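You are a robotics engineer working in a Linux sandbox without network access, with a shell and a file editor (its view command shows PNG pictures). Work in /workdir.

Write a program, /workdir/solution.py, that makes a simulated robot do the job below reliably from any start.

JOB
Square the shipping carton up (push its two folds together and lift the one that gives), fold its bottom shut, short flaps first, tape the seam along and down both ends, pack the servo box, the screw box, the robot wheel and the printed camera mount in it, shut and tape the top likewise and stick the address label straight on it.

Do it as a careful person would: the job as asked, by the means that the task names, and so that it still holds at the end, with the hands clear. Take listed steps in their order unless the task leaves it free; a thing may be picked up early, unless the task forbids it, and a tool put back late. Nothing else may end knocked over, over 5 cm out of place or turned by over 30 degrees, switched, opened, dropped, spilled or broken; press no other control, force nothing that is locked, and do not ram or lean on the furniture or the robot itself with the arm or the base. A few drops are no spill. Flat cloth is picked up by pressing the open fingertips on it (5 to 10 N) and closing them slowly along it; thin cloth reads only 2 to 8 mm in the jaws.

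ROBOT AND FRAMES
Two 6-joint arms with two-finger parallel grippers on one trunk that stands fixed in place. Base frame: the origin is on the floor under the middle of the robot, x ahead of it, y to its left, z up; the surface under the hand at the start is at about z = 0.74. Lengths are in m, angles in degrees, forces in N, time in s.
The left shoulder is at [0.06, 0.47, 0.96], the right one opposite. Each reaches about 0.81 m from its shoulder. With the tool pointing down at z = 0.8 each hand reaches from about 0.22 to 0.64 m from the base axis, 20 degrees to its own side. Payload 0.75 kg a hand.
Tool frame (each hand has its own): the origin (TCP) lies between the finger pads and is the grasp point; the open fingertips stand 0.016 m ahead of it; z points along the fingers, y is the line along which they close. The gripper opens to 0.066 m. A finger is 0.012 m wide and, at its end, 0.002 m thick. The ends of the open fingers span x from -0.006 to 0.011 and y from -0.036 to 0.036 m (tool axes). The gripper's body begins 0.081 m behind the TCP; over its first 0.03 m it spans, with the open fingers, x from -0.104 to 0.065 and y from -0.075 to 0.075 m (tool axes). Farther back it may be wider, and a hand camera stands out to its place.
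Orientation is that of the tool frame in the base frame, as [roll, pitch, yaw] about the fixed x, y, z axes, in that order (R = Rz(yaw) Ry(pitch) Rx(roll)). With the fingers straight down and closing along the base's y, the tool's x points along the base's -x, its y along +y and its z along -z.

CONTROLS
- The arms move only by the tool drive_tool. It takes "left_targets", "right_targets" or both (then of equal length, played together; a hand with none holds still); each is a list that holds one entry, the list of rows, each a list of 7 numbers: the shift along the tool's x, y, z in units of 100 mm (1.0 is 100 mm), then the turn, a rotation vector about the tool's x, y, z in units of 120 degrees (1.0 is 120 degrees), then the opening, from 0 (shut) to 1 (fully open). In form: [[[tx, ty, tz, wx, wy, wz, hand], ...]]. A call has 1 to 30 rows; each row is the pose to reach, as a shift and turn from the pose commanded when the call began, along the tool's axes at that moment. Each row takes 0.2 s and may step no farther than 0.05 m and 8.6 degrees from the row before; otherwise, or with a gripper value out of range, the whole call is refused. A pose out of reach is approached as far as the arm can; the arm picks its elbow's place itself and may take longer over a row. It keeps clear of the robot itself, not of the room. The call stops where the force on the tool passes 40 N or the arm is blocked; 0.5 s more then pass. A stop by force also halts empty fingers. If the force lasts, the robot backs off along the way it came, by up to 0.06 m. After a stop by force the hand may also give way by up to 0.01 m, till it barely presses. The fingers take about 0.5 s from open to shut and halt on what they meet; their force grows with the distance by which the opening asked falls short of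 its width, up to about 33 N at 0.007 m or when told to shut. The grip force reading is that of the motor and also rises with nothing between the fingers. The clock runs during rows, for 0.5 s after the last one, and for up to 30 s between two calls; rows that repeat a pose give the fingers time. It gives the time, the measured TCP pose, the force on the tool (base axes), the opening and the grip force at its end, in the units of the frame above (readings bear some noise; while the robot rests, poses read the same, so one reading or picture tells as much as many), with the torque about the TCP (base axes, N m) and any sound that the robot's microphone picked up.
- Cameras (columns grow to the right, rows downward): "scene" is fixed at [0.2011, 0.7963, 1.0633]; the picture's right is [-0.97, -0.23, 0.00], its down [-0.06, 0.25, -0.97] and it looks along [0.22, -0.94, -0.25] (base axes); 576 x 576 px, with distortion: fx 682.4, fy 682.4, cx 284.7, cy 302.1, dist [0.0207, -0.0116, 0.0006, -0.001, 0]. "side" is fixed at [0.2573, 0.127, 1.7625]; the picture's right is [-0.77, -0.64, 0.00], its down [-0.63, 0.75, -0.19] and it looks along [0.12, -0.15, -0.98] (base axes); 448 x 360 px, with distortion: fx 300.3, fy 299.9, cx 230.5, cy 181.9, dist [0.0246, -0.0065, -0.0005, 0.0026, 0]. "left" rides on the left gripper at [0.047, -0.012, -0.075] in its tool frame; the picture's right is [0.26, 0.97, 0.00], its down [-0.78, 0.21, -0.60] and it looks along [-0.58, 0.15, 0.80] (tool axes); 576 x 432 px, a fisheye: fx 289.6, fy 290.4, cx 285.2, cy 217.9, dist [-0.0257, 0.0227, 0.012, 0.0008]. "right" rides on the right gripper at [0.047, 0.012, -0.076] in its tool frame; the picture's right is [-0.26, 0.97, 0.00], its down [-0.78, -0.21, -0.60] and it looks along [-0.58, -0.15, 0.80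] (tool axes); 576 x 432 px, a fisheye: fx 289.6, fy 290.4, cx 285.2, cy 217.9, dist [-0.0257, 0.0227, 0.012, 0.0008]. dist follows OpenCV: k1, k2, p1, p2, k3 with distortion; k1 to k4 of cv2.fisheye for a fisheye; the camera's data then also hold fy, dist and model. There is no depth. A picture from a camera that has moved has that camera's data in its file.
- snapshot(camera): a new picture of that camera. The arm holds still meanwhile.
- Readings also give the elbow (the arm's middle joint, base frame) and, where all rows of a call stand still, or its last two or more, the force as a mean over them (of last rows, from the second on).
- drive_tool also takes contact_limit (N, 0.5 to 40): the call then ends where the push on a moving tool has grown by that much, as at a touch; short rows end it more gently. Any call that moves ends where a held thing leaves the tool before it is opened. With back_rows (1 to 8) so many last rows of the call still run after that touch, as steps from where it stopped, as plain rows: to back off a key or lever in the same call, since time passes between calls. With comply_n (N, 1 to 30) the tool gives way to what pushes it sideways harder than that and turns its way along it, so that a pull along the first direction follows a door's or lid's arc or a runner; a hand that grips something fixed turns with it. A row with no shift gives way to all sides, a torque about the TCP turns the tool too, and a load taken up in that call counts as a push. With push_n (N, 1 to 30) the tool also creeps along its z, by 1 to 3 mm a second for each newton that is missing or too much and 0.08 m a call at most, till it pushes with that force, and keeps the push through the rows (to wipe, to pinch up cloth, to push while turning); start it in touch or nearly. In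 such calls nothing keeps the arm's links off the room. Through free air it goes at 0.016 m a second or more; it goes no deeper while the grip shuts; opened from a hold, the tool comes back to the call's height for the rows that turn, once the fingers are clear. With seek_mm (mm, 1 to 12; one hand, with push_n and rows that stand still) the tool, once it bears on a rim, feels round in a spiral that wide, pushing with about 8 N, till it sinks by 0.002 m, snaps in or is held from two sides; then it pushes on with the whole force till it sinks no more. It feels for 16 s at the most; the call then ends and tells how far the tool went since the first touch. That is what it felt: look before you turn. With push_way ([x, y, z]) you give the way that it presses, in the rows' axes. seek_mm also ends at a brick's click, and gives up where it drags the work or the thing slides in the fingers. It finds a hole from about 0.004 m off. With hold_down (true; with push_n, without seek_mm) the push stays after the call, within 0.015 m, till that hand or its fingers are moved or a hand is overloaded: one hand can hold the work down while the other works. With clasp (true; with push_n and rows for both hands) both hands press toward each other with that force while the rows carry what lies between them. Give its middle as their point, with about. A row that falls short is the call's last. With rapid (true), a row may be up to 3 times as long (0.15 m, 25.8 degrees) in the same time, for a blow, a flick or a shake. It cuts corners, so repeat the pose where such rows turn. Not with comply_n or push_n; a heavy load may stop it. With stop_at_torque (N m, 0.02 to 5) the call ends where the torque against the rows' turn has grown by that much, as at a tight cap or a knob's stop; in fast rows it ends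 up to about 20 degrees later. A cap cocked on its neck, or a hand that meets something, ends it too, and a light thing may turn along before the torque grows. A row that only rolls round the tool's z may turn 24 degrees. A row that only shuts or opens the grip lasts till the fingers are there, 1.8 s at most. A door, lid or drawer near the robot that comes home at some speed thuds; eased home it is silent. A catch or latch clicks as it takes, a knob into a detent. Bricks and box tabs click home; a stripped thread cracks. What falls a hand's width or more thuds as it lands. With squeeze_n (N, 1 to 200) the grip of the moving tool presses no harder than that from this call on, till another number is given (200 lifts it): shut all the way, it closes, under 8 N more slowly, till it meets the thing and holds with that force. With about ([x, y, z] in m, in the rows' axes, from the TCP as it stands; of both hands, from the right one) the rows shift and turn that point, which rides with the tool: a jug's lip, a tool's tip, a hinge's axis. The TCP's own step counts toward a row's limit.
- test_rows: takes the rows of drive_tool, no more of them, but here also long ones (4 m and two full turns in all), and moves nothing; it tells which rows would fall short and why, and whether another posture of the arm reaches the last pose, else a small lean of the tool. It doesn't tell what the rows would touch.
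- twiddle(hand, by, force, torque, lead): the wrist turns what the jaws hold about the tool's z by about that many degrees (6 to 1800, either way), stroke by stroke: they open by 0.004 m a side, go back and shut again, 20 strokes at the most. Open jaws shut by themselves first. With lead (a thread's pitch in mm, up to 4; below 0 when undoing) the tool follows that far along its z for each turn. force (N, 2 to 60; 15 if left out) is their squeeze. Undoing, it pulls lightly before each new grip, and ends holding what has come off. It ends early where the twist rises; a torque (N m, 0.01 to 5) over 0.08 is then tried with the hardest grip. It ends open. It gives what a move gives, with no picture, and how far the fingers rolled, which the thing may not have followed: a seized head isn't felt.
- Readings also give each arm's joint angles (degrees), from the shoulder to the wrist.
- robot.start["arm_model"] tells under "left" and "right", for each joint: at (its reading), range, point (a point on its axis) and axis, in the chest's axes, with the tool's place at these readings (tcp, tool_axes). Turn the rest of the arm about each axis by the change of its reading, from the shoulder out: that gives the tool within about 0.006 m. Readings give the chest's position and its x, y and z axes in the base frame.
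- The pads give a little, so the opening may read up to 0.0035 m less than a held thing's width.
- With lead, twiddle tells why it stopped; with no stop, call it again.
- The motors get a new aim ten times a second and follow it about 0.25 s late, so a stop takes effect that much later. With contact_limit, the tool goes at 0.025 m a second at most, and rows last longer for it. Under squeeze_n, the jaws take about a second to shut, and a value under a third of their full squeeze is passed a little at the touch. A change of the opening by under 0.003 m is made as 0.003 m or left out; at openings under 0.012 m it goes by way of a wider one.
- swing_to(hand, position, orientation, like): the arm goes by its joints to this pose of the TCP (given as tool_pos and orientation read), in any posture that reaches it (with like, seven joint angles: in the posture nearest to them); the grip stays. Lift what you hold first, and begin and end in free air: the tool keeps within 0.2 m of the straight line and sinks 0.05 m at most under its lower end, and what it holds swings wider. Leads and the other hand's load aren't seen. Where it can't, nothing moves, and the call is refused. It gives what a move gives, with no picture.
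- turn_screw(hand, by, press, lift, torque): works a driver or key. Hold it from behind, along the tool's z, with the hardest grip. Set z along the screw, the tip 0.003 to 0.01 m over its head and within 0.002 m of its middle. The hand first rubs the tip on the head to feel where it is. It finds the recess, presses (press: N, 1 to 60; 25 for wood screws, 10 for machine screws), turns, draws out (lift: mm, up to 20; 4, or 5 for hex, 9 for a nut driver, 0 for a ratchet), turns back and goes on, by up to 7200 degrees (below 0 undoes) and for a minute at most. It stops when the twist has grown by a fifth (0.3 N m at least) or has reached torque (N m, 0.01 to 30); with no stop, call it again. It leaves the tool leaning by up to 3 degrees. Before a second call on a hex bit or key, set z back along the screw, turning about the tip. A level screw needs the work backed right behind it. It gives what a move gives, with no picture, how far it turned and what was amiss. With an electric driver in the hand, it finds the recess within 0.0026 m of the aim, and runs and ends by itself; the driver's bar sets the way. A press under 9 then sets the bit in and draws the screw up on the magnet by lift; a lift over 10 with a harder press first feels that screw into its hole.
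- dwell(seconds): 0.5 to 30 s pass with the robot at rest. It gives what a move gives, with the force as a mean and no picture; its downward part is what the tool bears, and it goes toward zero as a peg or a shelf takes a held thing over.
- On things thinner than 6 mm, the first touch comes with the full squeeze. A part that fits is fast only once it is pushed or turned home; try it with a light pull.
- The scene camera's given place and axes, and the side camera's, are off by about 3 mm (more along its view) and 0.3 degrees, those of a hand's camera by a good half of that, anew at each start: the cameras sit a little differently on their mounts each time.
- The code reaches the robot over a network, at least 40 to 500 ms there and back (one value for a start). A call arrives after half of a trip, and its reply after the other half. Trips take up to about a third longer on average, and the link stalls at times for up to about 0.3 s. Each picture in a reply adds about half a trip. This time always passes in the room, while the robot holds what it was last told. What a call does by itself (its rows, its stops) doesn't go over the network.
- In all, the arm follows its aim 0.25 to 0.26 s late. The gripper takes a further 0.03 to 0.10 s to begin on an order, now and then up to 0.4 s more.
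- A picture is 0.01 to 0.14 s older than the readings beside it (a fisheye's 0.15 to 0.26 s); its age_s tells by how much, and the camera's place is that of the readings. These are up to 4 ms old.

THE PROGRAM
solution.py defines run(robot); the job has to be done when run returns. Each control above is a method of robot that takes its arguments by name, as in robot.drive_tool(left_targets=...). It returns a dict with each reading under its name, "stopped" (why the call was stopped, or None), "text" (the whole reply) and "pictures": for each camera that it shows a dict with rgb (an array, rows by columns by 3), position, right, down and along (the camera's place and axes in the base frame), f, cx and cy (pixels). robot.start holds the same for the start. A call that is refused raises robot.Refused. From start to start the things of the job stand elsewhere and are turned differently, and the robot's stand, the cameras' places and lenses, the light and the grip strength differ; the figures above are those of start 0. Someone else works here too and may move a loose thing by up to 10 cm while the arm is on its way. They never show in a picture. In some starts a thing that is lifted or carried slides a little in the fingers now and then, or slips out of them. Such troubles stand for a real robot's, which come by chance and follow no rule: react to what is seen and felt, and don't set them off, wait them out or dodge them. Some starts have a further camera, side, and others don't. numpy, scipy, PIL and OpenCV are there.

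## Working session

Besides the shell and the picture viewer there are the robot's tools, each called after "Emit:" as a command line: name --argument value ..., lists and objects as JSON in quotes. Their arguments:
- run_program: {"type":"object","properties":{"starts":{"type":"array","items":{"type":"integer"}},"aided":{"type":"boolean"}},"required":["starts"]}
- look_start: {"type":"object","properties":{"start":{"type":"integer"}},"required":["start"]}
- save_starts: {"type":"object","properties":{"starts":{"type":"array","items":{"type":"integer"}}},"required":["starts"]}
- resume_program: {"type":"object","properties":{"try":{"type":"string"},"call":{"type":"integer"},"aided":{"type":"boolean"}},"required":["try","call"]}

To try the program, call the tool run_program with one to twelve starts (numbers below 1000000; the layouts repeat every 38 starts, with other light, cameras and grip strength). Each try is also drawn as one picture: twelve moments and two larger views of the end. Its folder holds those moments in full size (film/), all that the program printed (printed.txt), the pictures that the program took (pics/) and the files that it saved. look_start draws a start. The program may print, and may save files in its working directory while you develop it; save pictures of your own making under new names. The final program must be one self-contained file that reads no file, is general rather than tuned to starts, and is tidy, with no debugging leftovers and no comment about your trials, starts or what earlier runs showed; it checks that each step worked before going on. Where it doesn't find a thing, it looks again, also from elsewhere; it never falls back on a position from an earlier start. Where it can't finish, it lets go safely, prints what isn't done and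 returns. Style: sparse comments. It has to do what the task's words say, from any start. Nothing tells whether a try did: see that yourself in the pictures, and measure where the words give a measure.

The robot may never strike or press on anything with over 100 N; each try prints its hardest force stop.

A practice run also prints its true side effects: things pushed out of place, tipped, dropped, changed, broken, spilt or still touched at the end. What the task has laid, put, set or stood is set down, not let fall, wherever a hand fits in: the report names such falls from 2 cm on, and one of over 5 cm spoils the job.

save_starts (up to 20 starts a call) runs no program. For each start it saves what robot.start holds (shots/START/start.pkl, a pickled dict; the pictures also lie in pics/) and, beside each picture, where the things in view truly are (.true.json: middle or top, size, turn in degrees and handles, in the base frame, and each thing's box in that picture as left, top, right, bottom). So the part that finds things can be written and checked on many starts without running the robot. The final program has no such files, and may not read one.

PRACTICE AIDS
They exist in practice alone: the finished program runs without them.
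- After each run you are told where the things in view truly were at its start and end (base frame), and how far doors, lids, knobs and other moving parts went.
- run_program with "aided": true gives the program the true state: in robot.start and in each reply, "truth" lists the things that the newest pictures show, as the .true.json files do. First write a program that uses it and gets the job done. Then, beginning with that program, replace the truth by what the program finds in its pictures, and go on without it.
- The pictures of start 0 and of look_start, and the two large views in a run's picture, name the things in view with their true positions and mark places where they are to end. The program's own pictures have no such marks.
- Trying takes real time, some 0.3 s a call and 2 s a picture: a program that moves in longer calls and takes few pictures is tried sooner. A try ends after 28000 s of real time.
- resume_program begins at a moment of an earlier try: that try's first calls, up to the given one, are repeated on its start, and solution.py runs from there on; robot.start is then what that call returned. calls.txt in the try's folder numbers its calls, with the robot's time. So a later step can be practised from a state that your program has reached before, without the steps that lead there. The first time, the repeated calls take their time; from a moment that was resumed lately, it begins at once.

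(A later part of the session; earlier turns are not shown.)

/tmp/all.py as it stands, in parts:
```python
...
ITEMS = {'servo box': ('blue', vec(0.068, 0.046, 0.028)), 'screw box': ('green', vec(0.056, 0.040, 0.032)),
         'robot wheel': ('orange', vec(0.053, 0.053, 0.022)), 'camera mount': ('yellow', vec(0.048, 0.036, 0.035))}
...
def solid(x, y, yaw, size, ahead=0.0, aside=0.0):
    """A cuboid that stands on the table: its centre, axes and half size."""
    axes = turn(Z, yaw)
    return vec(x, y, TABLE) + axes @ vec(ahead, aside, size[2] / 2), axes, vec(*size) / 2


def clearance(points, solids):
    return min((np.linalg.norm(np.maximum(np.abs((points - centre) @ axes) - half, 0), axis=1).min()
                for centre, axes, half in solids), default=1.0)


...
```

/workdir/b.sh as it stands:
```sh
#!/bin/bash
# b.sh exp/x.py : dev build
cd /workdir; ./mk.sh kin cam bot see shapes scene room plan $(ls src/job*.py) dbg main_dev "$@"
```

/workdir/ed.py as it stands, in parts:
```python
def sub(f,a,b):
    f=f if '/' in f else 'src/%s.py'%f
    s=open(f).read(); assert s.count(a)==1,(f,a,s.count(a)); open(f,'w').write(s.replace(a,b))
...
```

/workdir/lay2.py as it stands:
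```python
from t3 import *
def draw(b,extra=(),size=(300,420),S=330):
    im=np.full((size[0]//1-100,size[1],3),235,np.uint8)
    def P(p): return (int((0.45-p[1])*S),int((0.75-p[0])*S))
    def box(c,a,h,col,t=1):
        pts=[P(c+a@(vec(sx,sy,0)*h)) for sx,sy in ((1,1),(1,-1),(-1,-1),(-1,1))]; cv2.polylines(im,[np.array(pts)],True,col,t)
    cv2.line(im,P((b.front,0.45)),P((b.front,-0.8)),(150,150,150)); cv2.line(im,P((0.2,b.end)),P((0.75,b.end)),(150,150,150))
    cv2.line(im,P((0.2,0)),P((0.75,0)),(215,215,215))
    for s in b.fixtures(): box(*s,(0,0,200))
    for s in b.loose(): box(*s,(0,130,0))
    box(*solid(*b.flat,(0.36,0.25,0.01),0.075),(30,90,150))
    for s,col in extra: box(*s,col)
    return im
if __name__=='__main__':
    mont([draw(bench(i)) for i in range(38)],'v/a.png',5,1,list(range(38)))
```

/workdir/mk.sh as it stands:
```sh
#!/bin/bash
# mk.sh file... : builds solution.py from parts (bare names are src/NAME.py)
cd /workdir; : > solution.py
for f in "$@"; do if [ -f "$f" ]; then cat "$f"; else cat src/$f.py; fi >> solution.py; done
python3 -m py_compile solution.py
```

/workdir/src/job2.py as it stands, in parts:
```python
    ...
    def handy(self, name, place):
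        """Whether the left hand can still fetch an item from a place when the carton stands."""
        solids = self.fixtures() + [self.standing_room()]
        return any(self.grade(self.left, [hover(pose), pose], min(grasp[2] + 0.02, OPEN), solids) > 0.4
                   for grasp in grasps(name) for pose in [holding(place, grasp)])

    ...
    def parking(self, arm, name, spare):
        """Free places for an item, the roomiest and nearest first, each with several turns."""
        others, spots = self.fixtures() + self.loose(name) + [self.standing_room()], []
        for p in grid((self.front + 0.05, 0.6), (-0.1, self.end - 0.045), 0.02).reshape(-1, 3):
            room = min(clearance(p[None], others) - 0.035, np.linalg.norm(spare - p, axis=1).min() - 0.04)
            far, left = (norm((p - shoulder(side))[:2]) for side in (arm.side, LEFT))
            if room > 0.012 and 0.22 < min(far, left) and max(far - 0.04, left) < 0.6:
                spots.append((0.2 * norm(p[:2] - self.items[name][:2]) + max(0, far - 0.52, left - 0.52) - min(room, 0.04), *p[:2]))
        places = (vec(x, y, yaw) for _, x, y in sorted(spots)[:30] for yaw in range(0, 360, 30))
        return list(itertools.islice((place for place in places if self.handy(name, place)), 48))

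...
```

```bash
cd /workdir && cat src/bot.py src/plan.py src/room.py exp/stand_in.py exp/r1.py t5.py t3.py
```

```text
# -------------------------------------------------------------------- arms

YIELD = vec(0.65, 0.121, 0.095, 0.35, 0.3, 1.0)
DRAG, DRAG_PER_TORQUE = vec(0.13, 0.17, 0.46, 0.17, 0.2, 0.25), vec(0, 0.07, 0, 0.3, 0, 0)
FAULTS = np.r_[1.2, 0.3, 0.3, 3.0, 2.0, 3.0, [0.002] * 3, [0.003] * 3, [0.005] * 3]
OPEN, TIP = 0.066, 0.016
FREE = np.zeros(3)


def between(a, b, t):
    return (a[0] + (b[0] - a[0]) * t, a[1] @ spun(rotvec(a[1].T @ b[1]) * t), *(u + (v - u) * t for u, v in zip(a[2:], b[2:])))


class Arm:
    """One arm in true coordinates: it allows for its joints' offsets, sag and friction."""

    def __init__(self, side, reply):
        self.side, self.name = side, 'left' if side == LEFT else 'right'
        self.faults, self.way = 0 * FAULTS, np.zeros(6)
        self.white = self.fingers = None
        self.nose, self.weight = FREE, 0
        self.read(reply)
        self.opening = self.gap
        self.rest()

    def read(self, reply):
        R = Rot.from_euler('xyz', reply[self.name + '_orientation'], degrees=True).as_matrix()
        self.reading = vec(*reply[self.name + '_tool_pos']), R
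        rough = np.delete(vec(*reply[self.name + '_joint angles']), 2)
        fine = follow(self.side, rough, *self.reading)
        self.angles = fine if fine is not None and np.abs(fine - rough).max() < 0.3 else rough
        self.gap, self.force = reply[self.name + '_finger_gap'], vec(*reply[self.name + '_ft_force'])

    def rest(self):
        self.sent, self.goal, self.aim = self.reading, self.pose, self.q
        self.trim, self.push = np.zeros(6), FREE

    def recalibrate(self, faults):
        self.aim, self.faults = self.aim + (faults - self.faults)[:6], faults
        self.goal = self.posed(self.aim)

    def posed(self, q):
        p, R = forward(self.side, q)
        return p + self.faults[12:], R

    def solve(self, q, p, R):
        return follow(self.side, q, p - self.faults[12:], R)

    @property
    def q(self):
        return self.angles + self.faults[:6]

    @property
    def pose(self):
        return self.posed(self.q)

    @property
    def short(self):
        return self.goal[0] - self.pose[0]

    def command(self, p, R, push):
        """What to send so that the tool comes to a pose and pushes there with a force."""
        q = self.solve(self.aim, p, R)
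        if q is None or margin(q) < -2:
            raise Failed('the %s hand cannot reach %s' % (self.name, np.round(p, 2)))
        self.way = np.clip(self.way + (q - self.aim) / 0.15, -1, 1)
        self.trim = self.trim * math.exp(-norm(q - self.aim) / 150)
        self.aim, self.goal, self.push = q, (p, R), push
        load = torques(self.side, q, [(push, self.nose), (self.weight * Z, self.nose / 2)])
        q = q - self.faults[:6] + YIELD * load + self.way * (DRAG + DRAG_PER_TORQUE * np.abs(load)) + self.trim
        q[2] = max(q[2], 13)
        return forward(self.side, q)

    def correct(self, gain=1.0, most=6.0):
        error = self.aim - self.q
        error[np.abs(error) < 0.1] = 0
        self.way = np.where(error * self.way < 0, np.sign(error), self.way)
        self.trim = np.clip(self.trim + gain * error, -most, most)

    def ease(self, poses):
        return posture(self.side, [(pose[0] - self.faults[12:], pose[1]) for pose in poses])[1]


class Robot:
    def __init__(self, robot):
        self.api = robot
        self.left, self.right = self.arms = Arm(LEFT, robot.start), Arm(RIGHT, robot.start)
        self.heard, self.stopped = '', None

    def take(self, reply):
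        for arm in self.arms:
            arm.read(reply)
        self.heard += ' '.join(line for line in reply['text'].split('\n') if line.startswith('heard')) + ' '
        return reply

    def move(self, ways, step=0.04, spin=7.0, insist=0, **options):
        """Takes each arm through its waypoints (place, axes, opening, push); None keeps a value. False if stopped."""
        now = {arm: (*arm.goal, arm.opening, arm.push) for arm in ways}
        rows = []
        for k in range(max(map(len, ways.values()))):
            then = {}
            for arm, way in ways.items():
                point = (tuple(way[min(k, len(way) - 1)]) + (None,) * 4)[:4]
                then[arm] = tuple(old if new is None else new for old, new in zip(now[arm], point))
            n = math.ceil(max(max(norm(then[arm][0] - now[arm][0]) / step, angle_between(then[arm][1], now[arm][1]) / spin,
                                  norm(then[arm][3] - now[arm][3]) / 4, 0.5) for arm in ways) - 1e-6)
            rows += [{arm: between(now[arm], then[arm], (i + 1) / n) for arm in ways} for i in range(n)]
            now = then
        self.heard = ''
        for _ in range(insist + 1):
            kept = {arm: dict(vars(arm)) for arm in ways}
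            try:
                orders = [{arm: (*arm.command(p, R, push), gap) for arm, (p, R, gap, push) in row.items()} for row in rows]
            except Failed:
                for arm in ways:
                    vars(arm).update(kept[arm])
                raise
            rows = rows[self.play(orders, **options):]
            if not rows:
                return True
        return False

    def play(self, orders, **options):
        """Sends the orders in steps that the controls accept; gives how many of them were carried out."""
        last = {arm: (*arm.sent, arm.opening) for arm in self.arms}
        steps = []
        for k, order in enumerate(orders):
            order = {**last, **order}
            n = math.ceil(max(max(norm(order[arm][0] - last[arm][0]) / 0.0495, angle_between(order[arm][1], last[arm][1]) / 8.5, 1)
                              for arm in last))
            steps += [(k, {arm: between(last[arm], order[arm], (i + 1) / n) for arm in last}) for i in range(n)]
            last = order
        size = math.ceil(len(steps) / math.ceil(len(steps) / 30))
        for i in range(0, len(steps), size):
            part, targets = steps[i:i + size], {}
            for arm in last:
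                p0, R0 = arm.sent
                targets[arm.name + '_targets'] = [[
                    [*map(float, R0.T @ (p - p0) * 10), *map(float, np.degrees(rotvec(R0.T @ R)) / 120), float(np.clip(gap / OPEN, 0, 1))]
                    for p, R, gap in (row[arm] for _, row in part)]]
            reply = self.take(self.api.drive_tool(**targets, **options))
            self.stopped = reply['stopped']
            row = re.search(r'stopped in row (\d+)', reply['text'])
            k, reached = part[min(int(row[1]), len(part)) - 1 if row else -1]
            for arm in last:
                *arm.sent, arm.opening = reached[arm]
                if self.stopped:
                    arm.rest()
                elif arm.name + ' hand out of reach' in reply['text']:
                    arm.sent = arm.reading
            if self.stopped:
                return k
        return len(orders)

    def settle(self, *arms, within=0.002, tries=2):
        for _ in range(tries):
            off = [arm for arm in arms if norm(arm.short) > within]
            if off:
                for arm in off:
                    arm.correct()
                self.move({arm: [()] for arm in off})

    def grip(self, arm, opening, **options):
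        return self.move({arm: [(None, None, opening)] * 2}, **options)

    def wait(self, seconds):
        self.take(self.api.dwell(seconds=seconds))

    def swing(self, arm, q):
        arm.aim, arm.trim = q, np.zeros(6)
        p, R = arm.command(*arm.posed(q), FREE)
        reply = self.take(self.api.swing_to(hand=arm.name, position=p.tolist(), like=np.insert(q, 2, 0).tolist(),
                                            orientation=Rot.from_matrix(R).as_euler('xyz', degrees=True).tolist()))
        arm.sent = p, R
        if reply['stopped']:
            arm.rest()

    def travel(self, paths, height, opening=None):
        """Brings each arm, by way of a safe height, to the start of its path in the posture that suits the path."""
        ways = {}
        for arm, path in paths.items():
            q, least = posture(arm.side, [(pose[0] - arm.faults[12:], pose[1]) for pose in path])
            if q is None or least < -5:
                raise Failed('the %s hand cannot reach %s' % (arm.name, np.round(path[0][0], 2)))
            p, R = path[0][:2]
            first, last = (highest(arm, *pose, height) for pose in (arm.goal, (p, R)))
            q0, q1, start, end, way = arm.solve(arm.aim, *first), arm.solve(q, *last), first[0], last[0], [first]
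            n = math.ceil(max(norm(end - start) / 0.04, np.abs(q1 - q0).max() / 7, 1))
            way += [(start + (end - start) * t, forward(arm.side, q0 + (q1 - q0) * t)[1], opening) for t in np.linspace(0, 1, n + 1)[1:]]
            if not joins(arm, way, q1):
                way = [first] + [(*arm.posed(q0 + (q1 - q0) * t), opening) for t in np.linspace(0, 1, n + 1)[1:]]
                if not joins(arm, way, q1) or min(w[0][2] for w in way) < min(start[2], end[2]) - 0.02:
                    self.move({arm: way[:1]})
                    self.swing(arm, q1)
                    way = []
            ways[arm] = way + [(p, R, opening)]
        longest = max(map(len, ways.values()))
        return self.move({arm: way[:-1] + way[-2:-1] * (longest - len(way)) + way[-1:] for arm, way in ways.items()}, step=0.045, spin=8)

    def look(self, arm):
        shot = Shot(self.api.snapshot(camera=arm.name)['pictures'][arm.name], arm.white, arm)
        shot.fingers = arm.fingers if arm.gap > 0.06 else None
        return shot


def highest(arm, p, R, height):
    """The pose over p, up to a height and leaning as little as may be, that the arm still reaches."""
    axis = np.cross(p - shoulder(arm.side), Z)
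    poses = ((vec(p[0], p[1], z), turn(axis, lean) @ R) for z in np.arange(height, p[2], -0.02) for lean in range(0, 41, 8))
    least = min(arm.ease([(p, R)]) - 1, 4)
    return next((pose for pose in poses if arm.ease([(p, R), pose]) > least), (p, R))


def joins(arm, way, end):
    q = arm.aim
    for pose in way:
        q = arm.solve(q, *pose[:2])
        if q is None or margin(q) < 2 or abs(q[4]) < 8:
            return False
    return np.abs(q - end).max() < 20


# ----------------------------------------------------------------- planning

def grasps(name):
    """Turn against the item, dip and width of each grip on two opposite sides."""
    colour, size = ITEMS[name]
    turns = range(0, 360, 30) if colour == 'orange' else (90, 270) if colour == 'yellow' else (0, 180, 90, 270)
    return [(k, dip, size[0] if k % 180 else size[1]) for k in turns for dip in (90, 78, 66, 54, 42, 102, 114)
            if size[0] < 0.06 or k % 180 == 0]


def holding(place, grasp, floor=TABLE):
    return vec(place[0], place[1], floor + 0.021), pointing(place[2] + grasp[0], grasp[1])


def hover(pose, by=0.1):
    return pose[0] + by * unit(Z - pose[1][:, 2]), pose[1]


def moved(pose, by):
    return (pose[0] + by, *pose[1:])


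def edge_on(tip, azimuth, dip, across=None):
    """Shut fingers with the flat of their tip ahead, the camera towards the robot."""
    return by_tip(tip, frame(slant(heading(azimuth), dip), x=heading(wrap(azimuth + 90, 180) + 180 if across is None else across)))


def by_pad(spot, azimuth, dip, gap):
    """Open fingers, one over the other, with the end of the lower one's pad at a spot."""
    p, R = edge_on(spot, azimuth, dip)
    return p + R[:, 1] * np.sign(R[2, 1]) * gap / 2, R, gap


def near_fold(place, skew, dip=55, raised=0.0):
    """The left hand at the fold that stays down; raised turns that fold up about the front wall's other end."""
    tip = vec(place[0], place[1], TABLE + 0.001) + heading(place[2]) * (LONG / 2 - 0.003 - LONG * cos(raised)) + Z * LONG * sin(raised)
    return edge_on(tip, place[2] + skew, 55 + (dip - 55) * raised / 50)


def far_fold(place, square):
    """The right hand with the edge of its tip in the fold that rises."""
    tip = vec(place[0], place[1], TABLE + 0.0077) + heading(place[2]) * (LONG / 2 + 0.003 + WIDE * cos(square))
    return edge_on(tip + Z * (WIDE - 0.017) * sin(square), place[2] + 180, 70)


def stand_path(start, end, depth, along, dip):
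    """The left hand on the upper flap while the tube turns from its front wall onto the end that is depth from its middle."""
    path = []
    for t in np.linspace(0, 1, 10):
        x, y, yaw = start[:3] + (end - start[:3]) * t
        u, tip = heading(yaw), 90 * t
        centre = vec(x, y, TABLE + 0.0785 * cos(tip) + depth * sin(tip))
        path.append((centre + turn(u, 90 - tip) @ (along * u + 0.0769 * heading(yaw + 90) + 0.115 * Z),
                     turn(u, min(90 - tip, 72)) @ pointing(yaw, dip)))
    return path


def standing_up(arm, start, end, depth):
    return max((stand_path(start, end, depth, *grip) for grip in ((-0.04, 50), (-0.055, 50), (-0.055, 42), (-0.055, 57), (-0.06, 35))),
               key=lambda path: min(arm.ease(path), 14))


def pressing(side, places, spot, dip):
    """Shut fingers that press on one spot of the flat carton at each of its places."""
    tips = [vec(place[0], place[1], TABLE + 0.009) + turn(Z, place[2]) @ spot for place in places]
    azimuth = bearing(tips[0] + tips[-1] - 2 * shoulder(side))
    return [edge_on(tip, azimuth, dip, azimuth - 90 * side) for tip in tips]


SLOTS = {'servo box': (-1, 1), 'screw box': (-1, -1), 'robot wheel': (1, -1), 'camera mount': (1, 1)}
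ROUND_ABOUT = 'robot wheel', 'camera mount'


# ---------------------------------------------------------------- clearance

def solid(x, y, yaw, size, ahead=0.0, aside=0.0):
    """A cuboid that stands on the table: its centre, axes and half size."""
    axes = turn(Z, yaw)
    return vec(x, y, TABLE) + axes @ vec(ahead, aside, size[2] / 2), axes, vec(*size) / 2


def clearance(points, solids):
    return min((np.linalg.norm(np.maximum(np.abs((points - centre) @ axes) - half, 0), axis=1).min()
                for centre, axes, half in solids), default=1.0)


def hand_points(poses, opening):
    fingers = [(x, s * (opening / 2 + out), z) for s in (1, -1) for x in (-0.006, 0.008)
               for out, z in ((0.002, TIP), (0.008, -0.01), (0.016, -0.035), (0.026, -0.06))]
    rail = [(x, y, z) for x in (-0.03, 0.022) for y in (-0.075, -0.04, 0, 0.04, 0.075) for z in (-0.081, -0.105)]
    bracket = [(x, y, z) for y in (-0.021, 0.021) for x, z in ((-0.065, -0.085), (-0.104, -0.098), (-0.104, -0.135))]
    camera = [(0.065, y, z) for y in (-0.025, 0.025) for z in (-0.078, -0.11)]
    own = np.array(fingers + rail + bracket + camera)
    return np.concatenate([pose[0] + own @ pose[1].T for pose in poses])


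def footprint(x, y, yaw, length, width, ahead=0.0):
    u, w = np.meshgrid(np.linspace(-0.5, 0.5, 13) * length + ahead, np.linspace(-0.5, 0.5, 9) * width)
    return vec(x, y, TABLE + 0.005) + np.outer(u, heading(yaw)) + np.outer(w, heading(yaw + 90))


def flat_print(place):
    return footprint(*place, 0.366, 0.252, WIDE / 2)


def by_tip(tip, R):
    return tip - TIP * R[:, 2], R


def loud(on):
    BOT.loud = on


def todo(job, first, last):
    steps = [('survey', job.survey), ('square', job.square_up), ('stood', lambda: job.stand(ON_FLAPS)), ('folded', job.fold), ('sealed', job.seal),
             ('tipped', job.tip_over), ('upright', lambda: job.stand(ON_BOTTOM)), ('packed', job.pack), ('folded2', job.fold), ('sealed2', job.seal)]
    names = [n for n, _ in steps]
    return steps[names.index(first):names.index(last) + 1]


def run(robot):
    job = Job(robot)
    stages(job, todo(job, 'survey', 'sealed2'))
from lay2 import *
ims=[]
SEL=[int(k) for k in sys.argv[1:]] or range(38)
for i in SEL:
    b=bench(i,Job); b.choose_site(); b.body=[solid(*b.flat,(0.366,0.252,0.01),WIDE/2)]; t=time.time(); moves=[]
    def shift(arm,name,grasp,target): b.items[name]=target; moves.append(arm.name); len(SEL)<3 and print(name,target)
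    b.bot=type('B',(),dict(travel=lambda s,p,*a:None,settle=lambda *a:None,move=lambda s,w,**k:setattr(b,'path',list(w.values())[0])))()
    def search(name): p=b.path; b.items[name]=b.items[name]+np.r_[0.06*unit(p[1][0]-p[0][0])[:2],20]; moves.append('n')
    b.search=search; b.height=0.9; b.shift=shift; b.rest=lambda *a:None
    g=b.flat
    try:
        g=b.choose_flat(); b.make_room(g); res=''
    except Failed as e: res=str(e)
    print(i,''.join(m[0] for m in moves),res[:14],end='| ')
    ims.append(draw(b,[(solid(*g,(0.36,0.25,0.01),0.075),(200,0,0)),(solid(*b.site,(0.21,0.15,0.01)),(200,0,200))]))
mont(ims,'v/a.png',4,1.0,list(SEL))
import os; os.environ['PARTS']='ALL'
from tools import *
import time
LAY=pickle.load(open('layouts.pkl','rb'))
def bench(i,cls=None):
    r=LAY[i]; b=(cls or Bench).__new__(cls or Bench); b.left,b.right=b.arms=fakearm(LEFT),fakearm(RIGHT)
    b.flat=r['flat']; b.label=r['address label']; b.items={n:r[n] for n in ITEMS}
    C=b.flat[:2]+0.255*heading(b.flat[2])[:2]
    b.gun=r.get('red tape gun',vec(0.46,flat_print(b.flat)[:,1].min()-0.09,5)); b.front,b.end=r.get('rims',(0.225 if min(p[0] for p in b.items.values())<0.315 else 0.275,max(0.24,max(p[1] for p in b.items.values())+0.06)))
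    return b
if __name__=='__main__':
  for i in range(38):
    b=bench(i); t=time.time(); b.choose_site()
    try: p=b.choose_flat()
    except Failed: print(i,'none',b.site); continue
    print(i,b.site[:2].round(3),b.flat.round(2),'->',p.round(2) if p is not b.flat else 'ok',b.opening(p,0.6),'%.1f'%(time.time()-t))
```

```bash
cd /workdir && cat ed.py && python3 - <<'E'
from ed import *
sub('job2',"return list(itertools.islice((place for place in places if self.handy(name, place)), 48))",
"free = (place for place in places if clearance(spare, [solid(*place, ITEMS[name][1])]) > 0.022 and self.handy(name, place))\n        return list(itertools.islice(free, 48))")
E
time python3 t5.py 31 24
```

```text
def sub(f,a,b):
    f=f if '/' in f else 'src/%s.py'%f
    s=open(f).read(); assert s.count(a)==1,(f,a,s.count(a)); open(f,'w').write(s.replace(a,b))
def cut(f,a,b,new):
    f=f if '/' in f else 'src/%s.py'%f
    s=open(f).read(); i=s.index(a); j=s.index(b,i) if b else len(s); open(f,'w').write(s[:i]+new+s[j:])
servo box [0.325 0.26  0.   ]
robot wheel [0.465 0.14  0.   ]
31 ll | 24  there is no ro| 
real	0m2.980s
user	0m3.089s
sys	0m0.036s
```

```bash
cd /workdir && cat src/dbg.py src/main_dev.py | head -190
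```

```text
import json as _json, pickle as _pickle, os as _os, time as _time
np.set_printoptions(precision=4, suppress=True, linewidth=200)
_init, _take = Robot.__init__, Robot.take


class _Api:
    def __init__(self, robot, bot):
        self._r, self._bot = robot, bot

    def __getattr__(self, name):
        return getattr(self._r, name)

    def snapshot(self, camera):
        reply = self._r.snapshot(camera=camera)
        _note(self._bot, reply)
        return reply


def _note(self, reply):
    self.last.update({k: v for k, v in reply.items() if k != 'pictures'})
    self.calls += 1
    with open('log.jsonl', 'a') as f:
        f.write(_json.dumps({'n': self.calls, 't': self.last['time_s'], 'heard': self.heard.strip(), 'stopped': reply.get('stopped'), 'truth': reply.get('truth'), 'pic': list(reply.get('pictures') or ()),
                             'white': {a.name: list(map(float, a.white)) for a in self.arms if a.white is not None}, 'tag': getattr(self, 'tag', ''),
                             **{a.name: {'angles': a.angles.tolist(), 'faults': a.faults.tolist(), 'aim': a.aim.tolist(), 'short': a.short.tolist(), 'gap': a.gap, 'force': a.force.tolist(), 'grip': self.last[a.name + '_gripper_force']} for a in self.arms}}) + '\n')


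def _start(self, robot):
    self.last, self.calls = {k: v for k, v in robot.start.items() if k != 'pictures'}, 0
    _init(self, robot)
    self.api = _Api(robot, self)
    self.loud = 0
    global BOT
    BOT = self


def _keep(self, reply):
    r = _take(self, reply)
    _note(self, reply)
    if reply.get('stopped'): say('STOP', str(reply['stopped'])[:90])
    elif re.search('reach|short|clear', reply['text']): say('SHORT', *[l[:200] for l in reply['text'].split('\n') if re.search('reach|short|clear', l)])
    return r


Robot.__init__, Robot.take = _start, _keep


def truth(cams=()):
    for c in cams:
        BOT.api.snapshot(camera=c)
    return {t['name'].replace('shipping carton ', ''): t for t in BOT.last.get('truth') or []}


def say(*a):
    with open('say.txt', 'a') as f:
        print('%.0f #%d' % (BOT.last['time_s'], BOT.calls), *a, file=f)


def mm(v):
    return (np.asarray(v) * 1000).round().astype(int)


def mark(job, name):
    arms = {a.name: dict(vars(a)) for a in job.arms}
    own = {k: v for k, v in vars(job).items() if k not in ('bot', 'left', 'right', 'arms')}
    _pickle.dump((arms, own, BOT.calls, BOT.last), open('ck_%s.pkl' % name, 'wb'))
    say('MARK', name)


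def restore(job, path):
    arms, own, BOT.calls, BOT.last = _pickle.load(open(path, 'rb'))
    for a in job.arms:
        vars(a).update(arms[a.name])
    vars(job).update(own)


def state():
    T = truth()
    c = T.get('shipping carton')
    return (c and '(%s %.0f)' % (iv(np.array(c['centre']) * 1000), c['yaw']), ' '.join('%s=%.0f' % (''.join(w[0] for w in k.split()), t['now']) for k, t in sorted(T.items()) if 'now' in t and abs(t['now']) > 1.5 and k not in ('back wall', 'right wall')))


def hands(tag=''):
    c, parts = state()
    say(tag, *('%s %s F %s g%.0f' % (a.name[0], iv(a.short * 1000), iv(a.force), a.gap * 1000) for a in getattr(BOT, 'moved', BOT.arms)[-1 if BOT.loud == 1 else 0:]),
        *((c, parts) if (c, parts) != getattr(BOT, 'said', 0) else ()), BOT.heard.strip()[7:])
    BOT.said = c, parts


def iv(v):
    return ','.join('%d' % round(x) for x in v)


def _wrap(cls, name, after=None):
    old = getattr(cls, name)
    def new(self, *a, **k):
        r = old(self, *a, **k)
        say(name, *(after(self, r, *a) if after else ()))
        return r
    setattr(cls, name, new)


_best_fit = best_fit
def best_fit(*a, **k):
    f = _best_fit(*a, **k)
    say('fit', iv(f.x * np.r_[1000, 1000, np.ones(len(f.x) - 2)]), 'share %.2f' % f.share, *state())
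    return f


_move = Robot.move
def _moved(self, ways, *a, **k):
    r = _move(self, ways, *a, **k)
    self.moved = list(ways)
    if self.heard.strip() and not self.loud: say('~', self.heard.strip()[7:], gun_state(JOB).split('ro')[-1])
    if getattr(self, 'loud', False) and not k.get('spin') == 8: hands('')
    return r
Robot.move = _moved


def stages(job, todo, ck=None):
    import traceback
    if ck: restore(job, '/workdir/runs/%s/ck_%s.pkl' % ck)
    try:
        for name, step in todo:
            step()
            mark(job, name)
    except Exception as e:
        say('FAILED', repr(e), *traceback.format_exc().split('\n')[-8:] * (not isinstance(e, Failed)))
        print('FAILED', repr(e))


def true_rim(job):
    top, u, w = job.rim(); c = truth().get('shipping carton')
    if not c: return top, u, w
    u = heading(c['yaw']) * np.sign(heading(c['yaw']) @ u); w = np.cross(Z, u); f = np.array(c['centre'])
    return f + w * 0.0769 * np.sign((top - f) @ w) + TALL / 2 * Z, u, w


def gun_state(job):
    from scipy.optimize import least_squares
    g = truth().get('red tape gun')
    if not g or not job.right.weight: return ''
    p, R = job.right.pose
    c, h, H = np.array(g['centre']), np.array(g['handles'][0]), np.column_stack([Z, Y, -X])
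    def held(x):
        G = R @ turn(Y, x[2]) @ turn(X, x[3]) @ H
        return p - G @ (GUN_GRIP + vec(x[0], 0, x[1])) + R[:, 1] * x[4], G
    def res(x):
        o, G = held(x)
        return np.r_[(o - c) / 0.001, (o + G @ vec(-0.094, -0.018, 0) - h) / 0.001, x / vec(0.02, 0.02, 20, 20, 0.003)]
    G = held(least_squares(res, np.zeros(5), x_scale=[0.01, 0.01, 5, 5, 0.01]).x)[1]
    ro = c + G @ vec(0.141, -0.05, 0); top, u, w = true_rim(job); B = np.column_stack([u, w, Z]); g = B.T @ G
    return 'n %s/%s ro %s phi %.0f/%.0f' % (iv(R.T @ (ro - p) * 1000), iv(job.right.nose * 1000), iv((ro - top - 0.003 * Z) @ B * 1000), math.degrees(math.atan2(-g[2, 0], -g[0, 0])), math.degrees(math.asin(g[2, 2])))


_hands = hands
def hands(tag=''):
    _hands(tag + ' ' + (gun_state(JOB) if 'JOB' in globals() else ''))
_jinit = Job.__init__
def _jstart(self, robot):
    _jinit(self, robot)
    global JOB
    JOB = self
Job.__init__ = _jstart
for _n in ('fold_short', 'crease', 'fold_long', 'hold_shut', 'take_gun', 'lay_gun', 'tape', 'stand', 'spread', 'tip_over'):
    _wrap(Job, _n, lambda s, r, *a: state())
_wrap(Job, 'lower', lambda s, r, *a: (a[0], r, iv(s.right.short * 1000), *state()))
_least = least_tape
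def least_tape(*a):
    r = _least(*a); say('least_tape %.2f' % r); return r
_tape = Job.tape
def _taping(self):
    truth(['scene']); r = _tape(self); truth(['scene']); return r
Job.tape = _taping
_see_roller = Job.see_roller
def _sr(self, *a):
    r = _see_roller(self, *a)
    if not r: say('NO ROLLER', a)
    truth(['scene'] * 0)
    return r
Job.see_roller = _sr
```

```bash
cd /workdir && time python3 t5.py; ./b.sh exp/stand_in.py exp/r1.py
```

```text
0 ll | 1 ll | 2 ll | 3 ll | 4 l | 5 llrl | 6 ll | 7 lllr | 8 llrl | 9 l | 10 l | 11 l | 12 ll | 13 l | 14 l | 15 l | 16 ll | 17 l | 18 l | 19 ll | 20 ll | 21 ll | 22 lnl | 23 l | 24  there is no ro| 25 l | 26 ll | 27 ll | 28 lrl | 29 lll | 30 ll | 31 ll | 32 l | 33 ll | 34 ll | 35 l | 36 lrl | 37 lll | 
real	0m29.992s
user	0m30.155s
sys	0m0.036s
```

Emit:
run_program --starts '[1,2,5,24]' --aided true

```text
start 1: the program ran to its end; ended at 642 s after 432 calls; force stops 0; side effects: none; picture: runs/063_start1/film.png
truly, at the start (base frame, m): shipping carton middle [0.392, -0.043, 0.742], turned -77.0 degrees; servo box middle [0.318, 0.176, 0.754], turned -115.0 degrees; shipping carton inside top [0.349, -0.053, 0.818], turned -77.0 degrees; screw box middle [0.414, 0.184, 0.756], turned -37.0 degrees; robot wheel middle [0.418, 0.288, 0.751], turned 68.0 degrees; printed camera mount middle [0.33, 0.297, 0.757], turned 37.0 degrees; address label middle [0.592, 0.253, 0.815], turned -87.0 degrees; shipping carton left bottom flap middle [0.303, -0.032, 0.748], turned to 0.0 degrees (shut 90.0, open 0.0); shipping carton front bottom flap middle [0.305, -0.062, 0.742], turned to 0.0 degrees (shut 90.0, open 0.0); shipping carton left wall middle [0.385, -0.013, 0.748], turned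 to 2.0 degrees (shut 90.0, open 0.0); shipping carton back bottom flap middle [0.339, -0.208, 0.751], turned to 0.0 degrees (shut 90.0, open 0.0); shipping carton back wall middle [0.425, -0.189, 0.751], turned to 178.0 degrees (shut 90.0, open 0.0); shipping carton right bottom flap middle [0.349, -0.237, 0.744], turned to -0.0 degrees (shut 90.0, open 0.0); shipping carton left top flap middle [0.468, 0.005, 0.748], turned to 0.0 degrees (shut 90.0, open 0.0); shipping carton front top flap middle [0.479, -0.023, 0.742], turned to 0.0 degrees (shut 90.0, open 0.0); shipping carton back top flap middle [0.512, -0.169, 0.751], turned to 0.0 degrees (shut 90.0, open 0.0)
truly, at the end (base frame, m): shipping carton middle [0.406, -0.136, 0.867], turned 97.0 degrees; servo box middle [0.482, 0.362, 0.754], turned -180.0 degrees; shipping carton inside top [0.328, -0.145, 0.909], turned 97.0 degrees; screw box middle [0.465, 0.2, 0.756], turned -179.0 degrees; robot wheel middle [0.418, 0.288, 0.751], turned 68.0 degrees; printed camera mount middle [0.33, 0.297, 0.757], turned 37.0 degrees; address label middle [0.592, 0.253, 0.815], turned -87.0 degrees; shipping carton right bottom flap middle [0.318, -0.074, 0.911], turned to 90.3 degrees (shut 90.0, open 0.0); shipping carton left bottom flap middle [0.337, -0.21, 0.91], turned to 91.7 degrees (shut 90.0, open 0.0); shipping carton back bottom flap middle [0.289, -0.144, 0.913], turned to 90.2 degrees (shut 90.0, open 0.0); shipping carton right wall middle [0.317, -0.036, 0.864], turned to 87.7 degrees (shut 90.0, open 0.0); shipping carton front bottom flap middle [0.366, -0.141, 0.916], turned to 90.3 degrees (shut 90.0, open 0.0); shipping carton left wall middle [0.342, -0.248, 0.865], turned to 87.7 degrees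 (shut 90.0, open 0.0); shipping carton back wall middle [0.253, -0.148, 0.862], turned to 92.3 degrees (shut 90.0, open 0.0); shipping carton right top flap middle [0.32, -0.037, 0.779], turned to 0.7 degrees (shut 90.0, open 0.0); shipping carton back top flap middle [0.255, -0.149, 0.773], turned to -1.5 degrees (shut 90.0, open 0.0)
truly, parts that move: shipping carton left bottom flap turns from 90 (shut) to 0 (open) degrees: 0 at the start, 0 to 172 on the way, 91.7 at the end; shipping carton front bottom flap turns from 90 (shut) to 0 (open) degrees: 0 at the start, -2 to 90.5 on the way, 90.3 at the end; shipping carton left wall turns from 90 (shut) to 0 (open) degrees: 2 at the start, 2 to 135 on the way, 87.7 at the end; shipping carton back bottom flap turns from 90 (shut) to 0 (open) degrees: 0 at the start, -10.5 to 90.4 on the way, 90.2 at the end; shipping carton back wall turns from 90 (shut) to 0 (open) degrees: 178 at the start, 45 to 178 on the way, 92.3 at the end; shipping carton right bottom flap turns from 90 (shut) to 0 (open) degrees: -0 at the start, -0 to 156.4 on the way, 90.3 at the end; shipping carton left top flap turns from 90 (shut) to 0 (open) degrees: 0 at the start, 0 to 1.5 on the way, 0.9 at the end; shipping carton front top flap turns from 90 (shut) to 0 (open) degrees: 0 at the start, -3.8 to 2.4 on the way, 2.4 at the end
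FAILED Failed('the carton could not be turned')

start 2: the program ran to its end; ended at 217 s after 118 calls; force stops 0; side effects: none; picture: runs/063_start2/film.png
truly, at the start (base frame, m): shipping carton middle [0.465, -0.222, 0.742], turned -112.0 degrees; servo box middle [0.324, 0.038, 0.754], turned -155.0 degrees; shipping carton inside top [0.424, -0.205, 0.818], turned -112.0 degrees; screw box middle [0.334, 0.222, 0.756], turned 131.0 degrees; robot wheel middle [0.425, 0.042, 0.751], turned 156.0 degrees; printed camera mount middle [0.423, 0.128, 0.757], turned 142.0 degrees; address label middle [0.527, 0.044, 0.815], turned -96.0 degrees; shipping carton left bottom flap middle [0.398, -0.162, 0.748], turned to 0.0 degrees (shut 90.0, open 0.0); shipping carton front bottom flap middle [0.383, -0.188, 0.742], turned to 0.0 degrees (shut 90.0, open 0.0); label feeder middle [0.553, 0.041, 0.777], turned -96.0 degrees; shipping carton left wall middle [0.476, -0.194, 0.748], turned to 2.0 degrees (shut 90.0, open 0.0); shipping carton back bottom flap middle [0.327, -0.327, 0.751], turned to 0.0 degrees (shut 90.0, open 0.0); shipping carton back wall middle [0.409, -0.361, 0.751], turned to 178.0 degrees (shut 90.0, open 0.0); shipping carton right bottom flap middle [0.319, -0.357, 0.744], turned to -0.0 degrees (shut 90.0, open 0.0); shipping carton left top flap middle [0.555, -0.225, 0.748], turned to 0.0 degrees (shut 90.0, open 0.0); shipping carton front top flap middle [0.548, -0.255, 0.742], turned to 0.0 degrees (shut 90.0, open 0.0)
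truly, at the end (base frame, m): shipping carton middle [0.404, -0.215, 0.742], turned -115.0 degrees; servo box middle [0.488, 0.201, 0.754], turned -180.0 degrees; shipping carton inside top [0.364, -0.196, 0.818], turned -115.0 degrees; screw box middle [0.334, 0.222, 0.756], turned 131.0 degrees; robot wheel middle [0.41, 0.241, 0.751], turned 108.0 degrees; printed camera mount middle [0.423, 0.128, 0.757], turned 142.0 degrees; address label middle [0.527, 0.044, 0.815], turned -96.0 degrees; shipping carton left bottom flap middle [0.34, -0.151, 0.748], turned to 0.0 degrees (shut 90.0, open 0.0); shipping carton front bottom flap middle [0.324, -0.177, 0.742], turned to 0.0 degrees (shut 90.0, open 0.0); shipping carton back bottom flap middle [0.26, -0.313, 0.751], turned to 0.0 degrees (shut 90.0, open 0.0); shipping carton right bottom flap middle [0.251, -0.341, 0.744], turned to -0.0 degrees (shut 90.0, open 0.0); shipping carton left wall middle [0.417, -0.188, 0.748], turned to 2.0 degrees (shut 90.0, open 0.0); shipping carton back wall middle [0.34, -0.35, 0.751], turned to 178.0 degrees (shut 90.0, open 0.0); shipping carton back top flap middle [0.421, -0.388, 0.751], turned to -0.0 degrees (shut 90.0, open 0.0); shipping carton left top flap middle [0.494, -0.224, 0.748], turned to 0.0 degrees (shut 90.0, open 0.0); shipping carton front top flap middle [0.485, -0.253, 0.742], turned to 0.0 degrees (shut 90.0, open 0.0)
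truly, parts that move: shipping carton left bottom flap turns from 90 (shut) to 0 (open) degrees: 0 at the start, 0 to 0 on the way, 0 at the end; shipping carton front bottom flap turns from 90 (shut) to 0 (open) degrees: 0 at the start, 0 to 0 on the way, 0 at the end; shipping carton left wall turns from 90 (shut) to 0 (open) degrees: 2 at the start, 2 to 2 on the way, 2 at the end; shipping carton back bottom flap turns from 90 (shut) to 0 (open) degrees: 0 at the start, 0 to 0 on the way, 0 at the end; shipping carton back wall turns from 90 (shut) to 0 (open) degrees: 178 at the start, 178 to 178 on the way, 178 at the end; shipping carton right bottom flap turns from 90 (shut) to 0 (open) degrees: -0 at the start, -0 to -0 on the way, -0 at the end; shipping carton left top flap turns from 90 (shut) to 0 (open) degrees: 0 at the start, 0 to 0 on the way, 0 at the end; shipping carton front top flap turns from 90 (shut) to 0 (open) degrees: 0 at the start, 0 to 0 on the way, 0 at the end
FAILED Failed('the flat carton could not be brought within reach')

start 5: the program ran to its end; ended at 77 s after 49 calls; force stops 0; side effects: none; picture: runs/063_start5/film.png
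truly, at the start (base frame, m): shipping carton middle [0.351, -0.098, 0.742], turned -63.0 degrees; servo box middle [0.302, 0.077, 0.754], turned -64.0 degrees; shipping carton inside top [0.311, -0.118, 0.818], turned -63.0 degrees; screw box middle [0.346, 0.168, 0.756], turned 28.0 degrees; robot wheel middle [0.354, 0.271, 0.751], turned -15.0 degrees; printed camera mount middle [0.504, 0.011, 0.757], turned 105.0 degrees; address label middle [0.511, 0.219, 0.815], turned -106.0 degrees; label feeder middle [0.536, 0.212, 0.777], turned -106.0 degrees; shipping carton left bottom flap middle [0.262, -0.109, 0.748], turned to 0.0 degrees (shut 90.0, open 0.0); shipping carton front bottom flap middle [0.272, -0.138, 0.742], turned to 0.0 degrees (shut 90.0, open 0.0); shipping carton left top flap middle [0.414, -0.033, 0.748], turned to 0.0 degrees (shut 90.0, open 0.0); shipping carton left wall middle [0.338, -0.071, 0.748], turned to 2.0 degrees (shut 90.0, open 0.0); shipping carton back bottom flap middle [0.339, -0.272, 0.751], turned to 0.0 degrees (shut 90.0, open 0.0); shipping carton front top flap middle [0.43, -0.058, 0.742], turned to 0.0 degrees (shut 90.0, open 0.0); shipping carton back wall middle [0.418, -0.232, 0.751], turned to 178.0 degrees (shut 90.0, open 0.0); shipping carton back top flap middle [0.498, -0.192, 0.751], turned to 0.0 degrees (shut 90.0, open 0.0)
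truly, at the end (base frame, m): shipping carton middle [0.351, -0.098, 0.742], turned -63.0 degrees; servo box middle [0.398, 0.105, 0.754], turned -178.0 degrees; shipping carton inside top [0.311, -0.118, 0.818], turned -63.0 degrees; screw box middle [0.358, 0.185, 0.756], turned 31.0 degrees; robot wheel middle [0.354, 0.271, 0.751], turned -15.0 degrees; printed camera mount middle [0.504, 0.011, 0.757], turned 105.0 degrees; address label middle [0.511, 0.219, 0.815], turned -106.0 degrees; shipping carton left top flap middle [0.414, -0.033, 0.748], turned to 0.0 degrees (shut 90.0, open 0.0); shipping carton front top flap middle [0.43, -0.058, 0.742], turned to 0.0 degrees (shut 90.0, open 0.0); shipping carton left wall middle [0.338, -0.071, 0.748], turned to 2.0 degrees (shut 90.0, open 0.0); shipping carton back top flap middle [0.498, -0.192, 0.751], turned to 0.0 degrees (shut 90.0, open 0.0); label feeder middle [0.536, 0.212, 0.777], turned -106.0 degrees; shipping carton back wall middle [0.418, -0.232, 0.751], turned to 178.0 degrees (shut 90.0, open 0.0); shipping carton left bottom flap middle [0.262, -0.109, 0.748], turned to 0.0 degrees (shut 90.0, open 0.0); shipping carton front bottom flap middle [0.272, -0.138, 0.742], turned to 0.0 degrees (shut 90.0, open 0.0); leaflet middle [0.77, -0.068, 0.873], turned -101.0 degrees
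truly, parts that move: shipping carton left bottom flap turns from 90 (shut) to 0 (open) degrees: 0 at the start, 0 to 0 on the way, 0 at the end; shipping carton front bottom flap turns from 90 (shut) to 0 (open) degrees: 0 at the start, 0 to 0 on the way, 0 at the end; shipping carton left top flap turns from 90 (shut) to 0 (open) degrees: 0 at the start, 0 to 0 on the way, 0 at the end; shipping carton left wall turns from 90 (shut) to 0 (open) degrees: 2 at the start, 2 to 2 on the way, 2 at the end; shipping carton back bottom flap turns from 90 (shut) to 0 (open) degrees: 0 at the start, 0 to 0 on the way, 0 at the end; shipping carton front top flap turns from 90 (shut) to 0 (open) degrees: 0 at the start, 0 to 0 on the way, 0 at the end; shipping carton back wall turns from 90 (shut) to 0 (open) degrees: 178 at the start, 178 to 178 on the way, 178 at the end; shipping carton back top flap turns from 90 (shut) to 0 (open) degrees: 0 at the start, 0 to 0 on the way, 0 at the end
FAILED Failed('the left hand cannot reach [0.5  0.   0.76]')

start 24: the program ran to its end; ended at 22 s after 14 calls; force stops 0; side effects: none; picture: runs/063_start24/film.png
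truly, at the start (base frame, m): servo box middle [0.328, -0.037, 0.754], turned 38.0 degrees; shipping carton inside top [0.386, -0.22, 0.818], turned -92.0 degrees; screw box middle [0.332, 0.066, 0.756], turned -88.0 degrees; robot wheel middle [0.443, 0.118, 0.751], turned 111.0 degrees; printed camera mount middle [0.366, 0.194, 0.757], turned -122.0 degrees; address label middle [0.446, -0.032, 0.815], turned -76.0 degrees; shipping carton back wall middle [0.426, -0.371, 0.751], turned to 178.0 degrees (shut 90.0, open 0.0); shipping carton back bottom flap middle [0.337, -0.369, 0.751], turned to 0.0 degrees (shut 90.0, open 0.0); shipping carton back top flap middle [0.515, -0.374, 0.751], turned to 0.0 degrees (shut 90.0, open 0.0); label feeder middle [0.472, -0.026, 0.777], turned -76.0 degrees; shipping carton left wall middle [0.432, -0.192, 0.748], turned to 2.0 degrees (shut 90.0, open 0.0); shipping carton front bottom flap middle [0.342, -0.219, 0.742], turned to 0.0 degrees (shut 90.0, open 0.0); shipping carton left bottom flap middle [0.347, -0.189, 0.748], turned to 0.0 degrees (shut 90.0, open 0.0); shipping carton front top flap middle [0.519, -0.224, 0.742], turned to 0.0 degrees (shut 90.0, open 0.0); shipping carton left top flap middle [0.516, -0.194, 0.748], turned to 0.0 degrees (shut 90.0, open 0.0); leaflet middle [0.768, -0.236, 0.873], turned -84.0 degrees
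truly, at the end (base frame, m): shipping carton middle [0.431, -0.222, 0.742], turned -92.0 degrees; servo box middle [0.328, -0.037, 0.754], turned 38.0 degrees; shipping carton inside top [0.386, -0.22, 0.818], turned -92.0 degrees; screw box middle [0.332, 0.066, 0.756], turned -88.0 degrees; robot wheel middle [0.443, 0.118, 0.751], turned 111.0 degrees; printed camera mount middle [0.366, 0.194, 0.757], turned -122.0 degrees; address label middle [0.446, -0.032, 0.815], turned -76.0 degrees; shipping carton left bottom flap middle [0.347, -0.189, 0.748], turned to 0.0 degrees (shut 90.0, open 0.0); shipping carton front bottom flap middle [0.342, -0.219, 0.742], turned to 0.0 degrees (shut 90.0, open 0.0); shipping carton back bottom flap middle [0.337, -0.369, 0.751], turned to 0.0 degrees (shut 90.0, open 0.0); shipping carton left wall middle [0.432, -0.192, 0.748], turned to 2.0 degrees (shut 90.0, open 0.0); shipping carton back wall middle [0.426, -0.371, 0.751], turned to 178.0 degrees (shut 90.0, open 0.0); label feeder middle [0.472, -0.026, 0.777], turned -76.0 degrees; shipping carton left top flap middle [0.516, -0.194, 0.748], turned to 0.0 degrees (shut 90.0, open 0.0); shipping carton front top flap middle [0.519, -0.224, 0.742], turned to 0.0 degrees (shut 90.0, open 0.0); shipping carton back top flap middle [0.515, -0.374, 0.751], turned to 0.0 degrees (shut 90.0, open 0.0)
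truly, parts that move: shipping carton back wall turns from 90 (shut) to 0 (open) degrees: 178 at the start, 178 to 178 on the way, 178 at the end; shipping carton back bottom flap turns from 90 (shut) to 0 (open) degrees: 0 at the start, 0 to 0 on the way, 0 at the end; shipping carton back top flap turns from 90 (shut) to 0 (open) degrees: 0 at the start, 0 to 0 on the way, 0 at the end; shipping carton left wall turns from 90 (shut) to 0 (open) degrees: 2 at the start, 2 to 2 on the way, 2 at the end; shipping carton front bottom flap turns from 90 (shut) to 0 (open) degrees: 0 at the start, 0 to 0 on the way, 0 at the end; shipping carton left bottom flap turns from 90 (shut) to 0 (open) degrees: 0 at the start, 0 to 0 on the way, 0 at the end; shipping carton front top flap turns from 90 (shut) to 0 (open) degrees: 0 at the start, 0 to 0 on the way, 0 at the end; shipping carton left top flap turns from 90 (shut) to 0 (open) degrees: 0 at the start, 0 to 0 on the way, 0 at the end
FAILED Failed('there is no room to open the carton')
```

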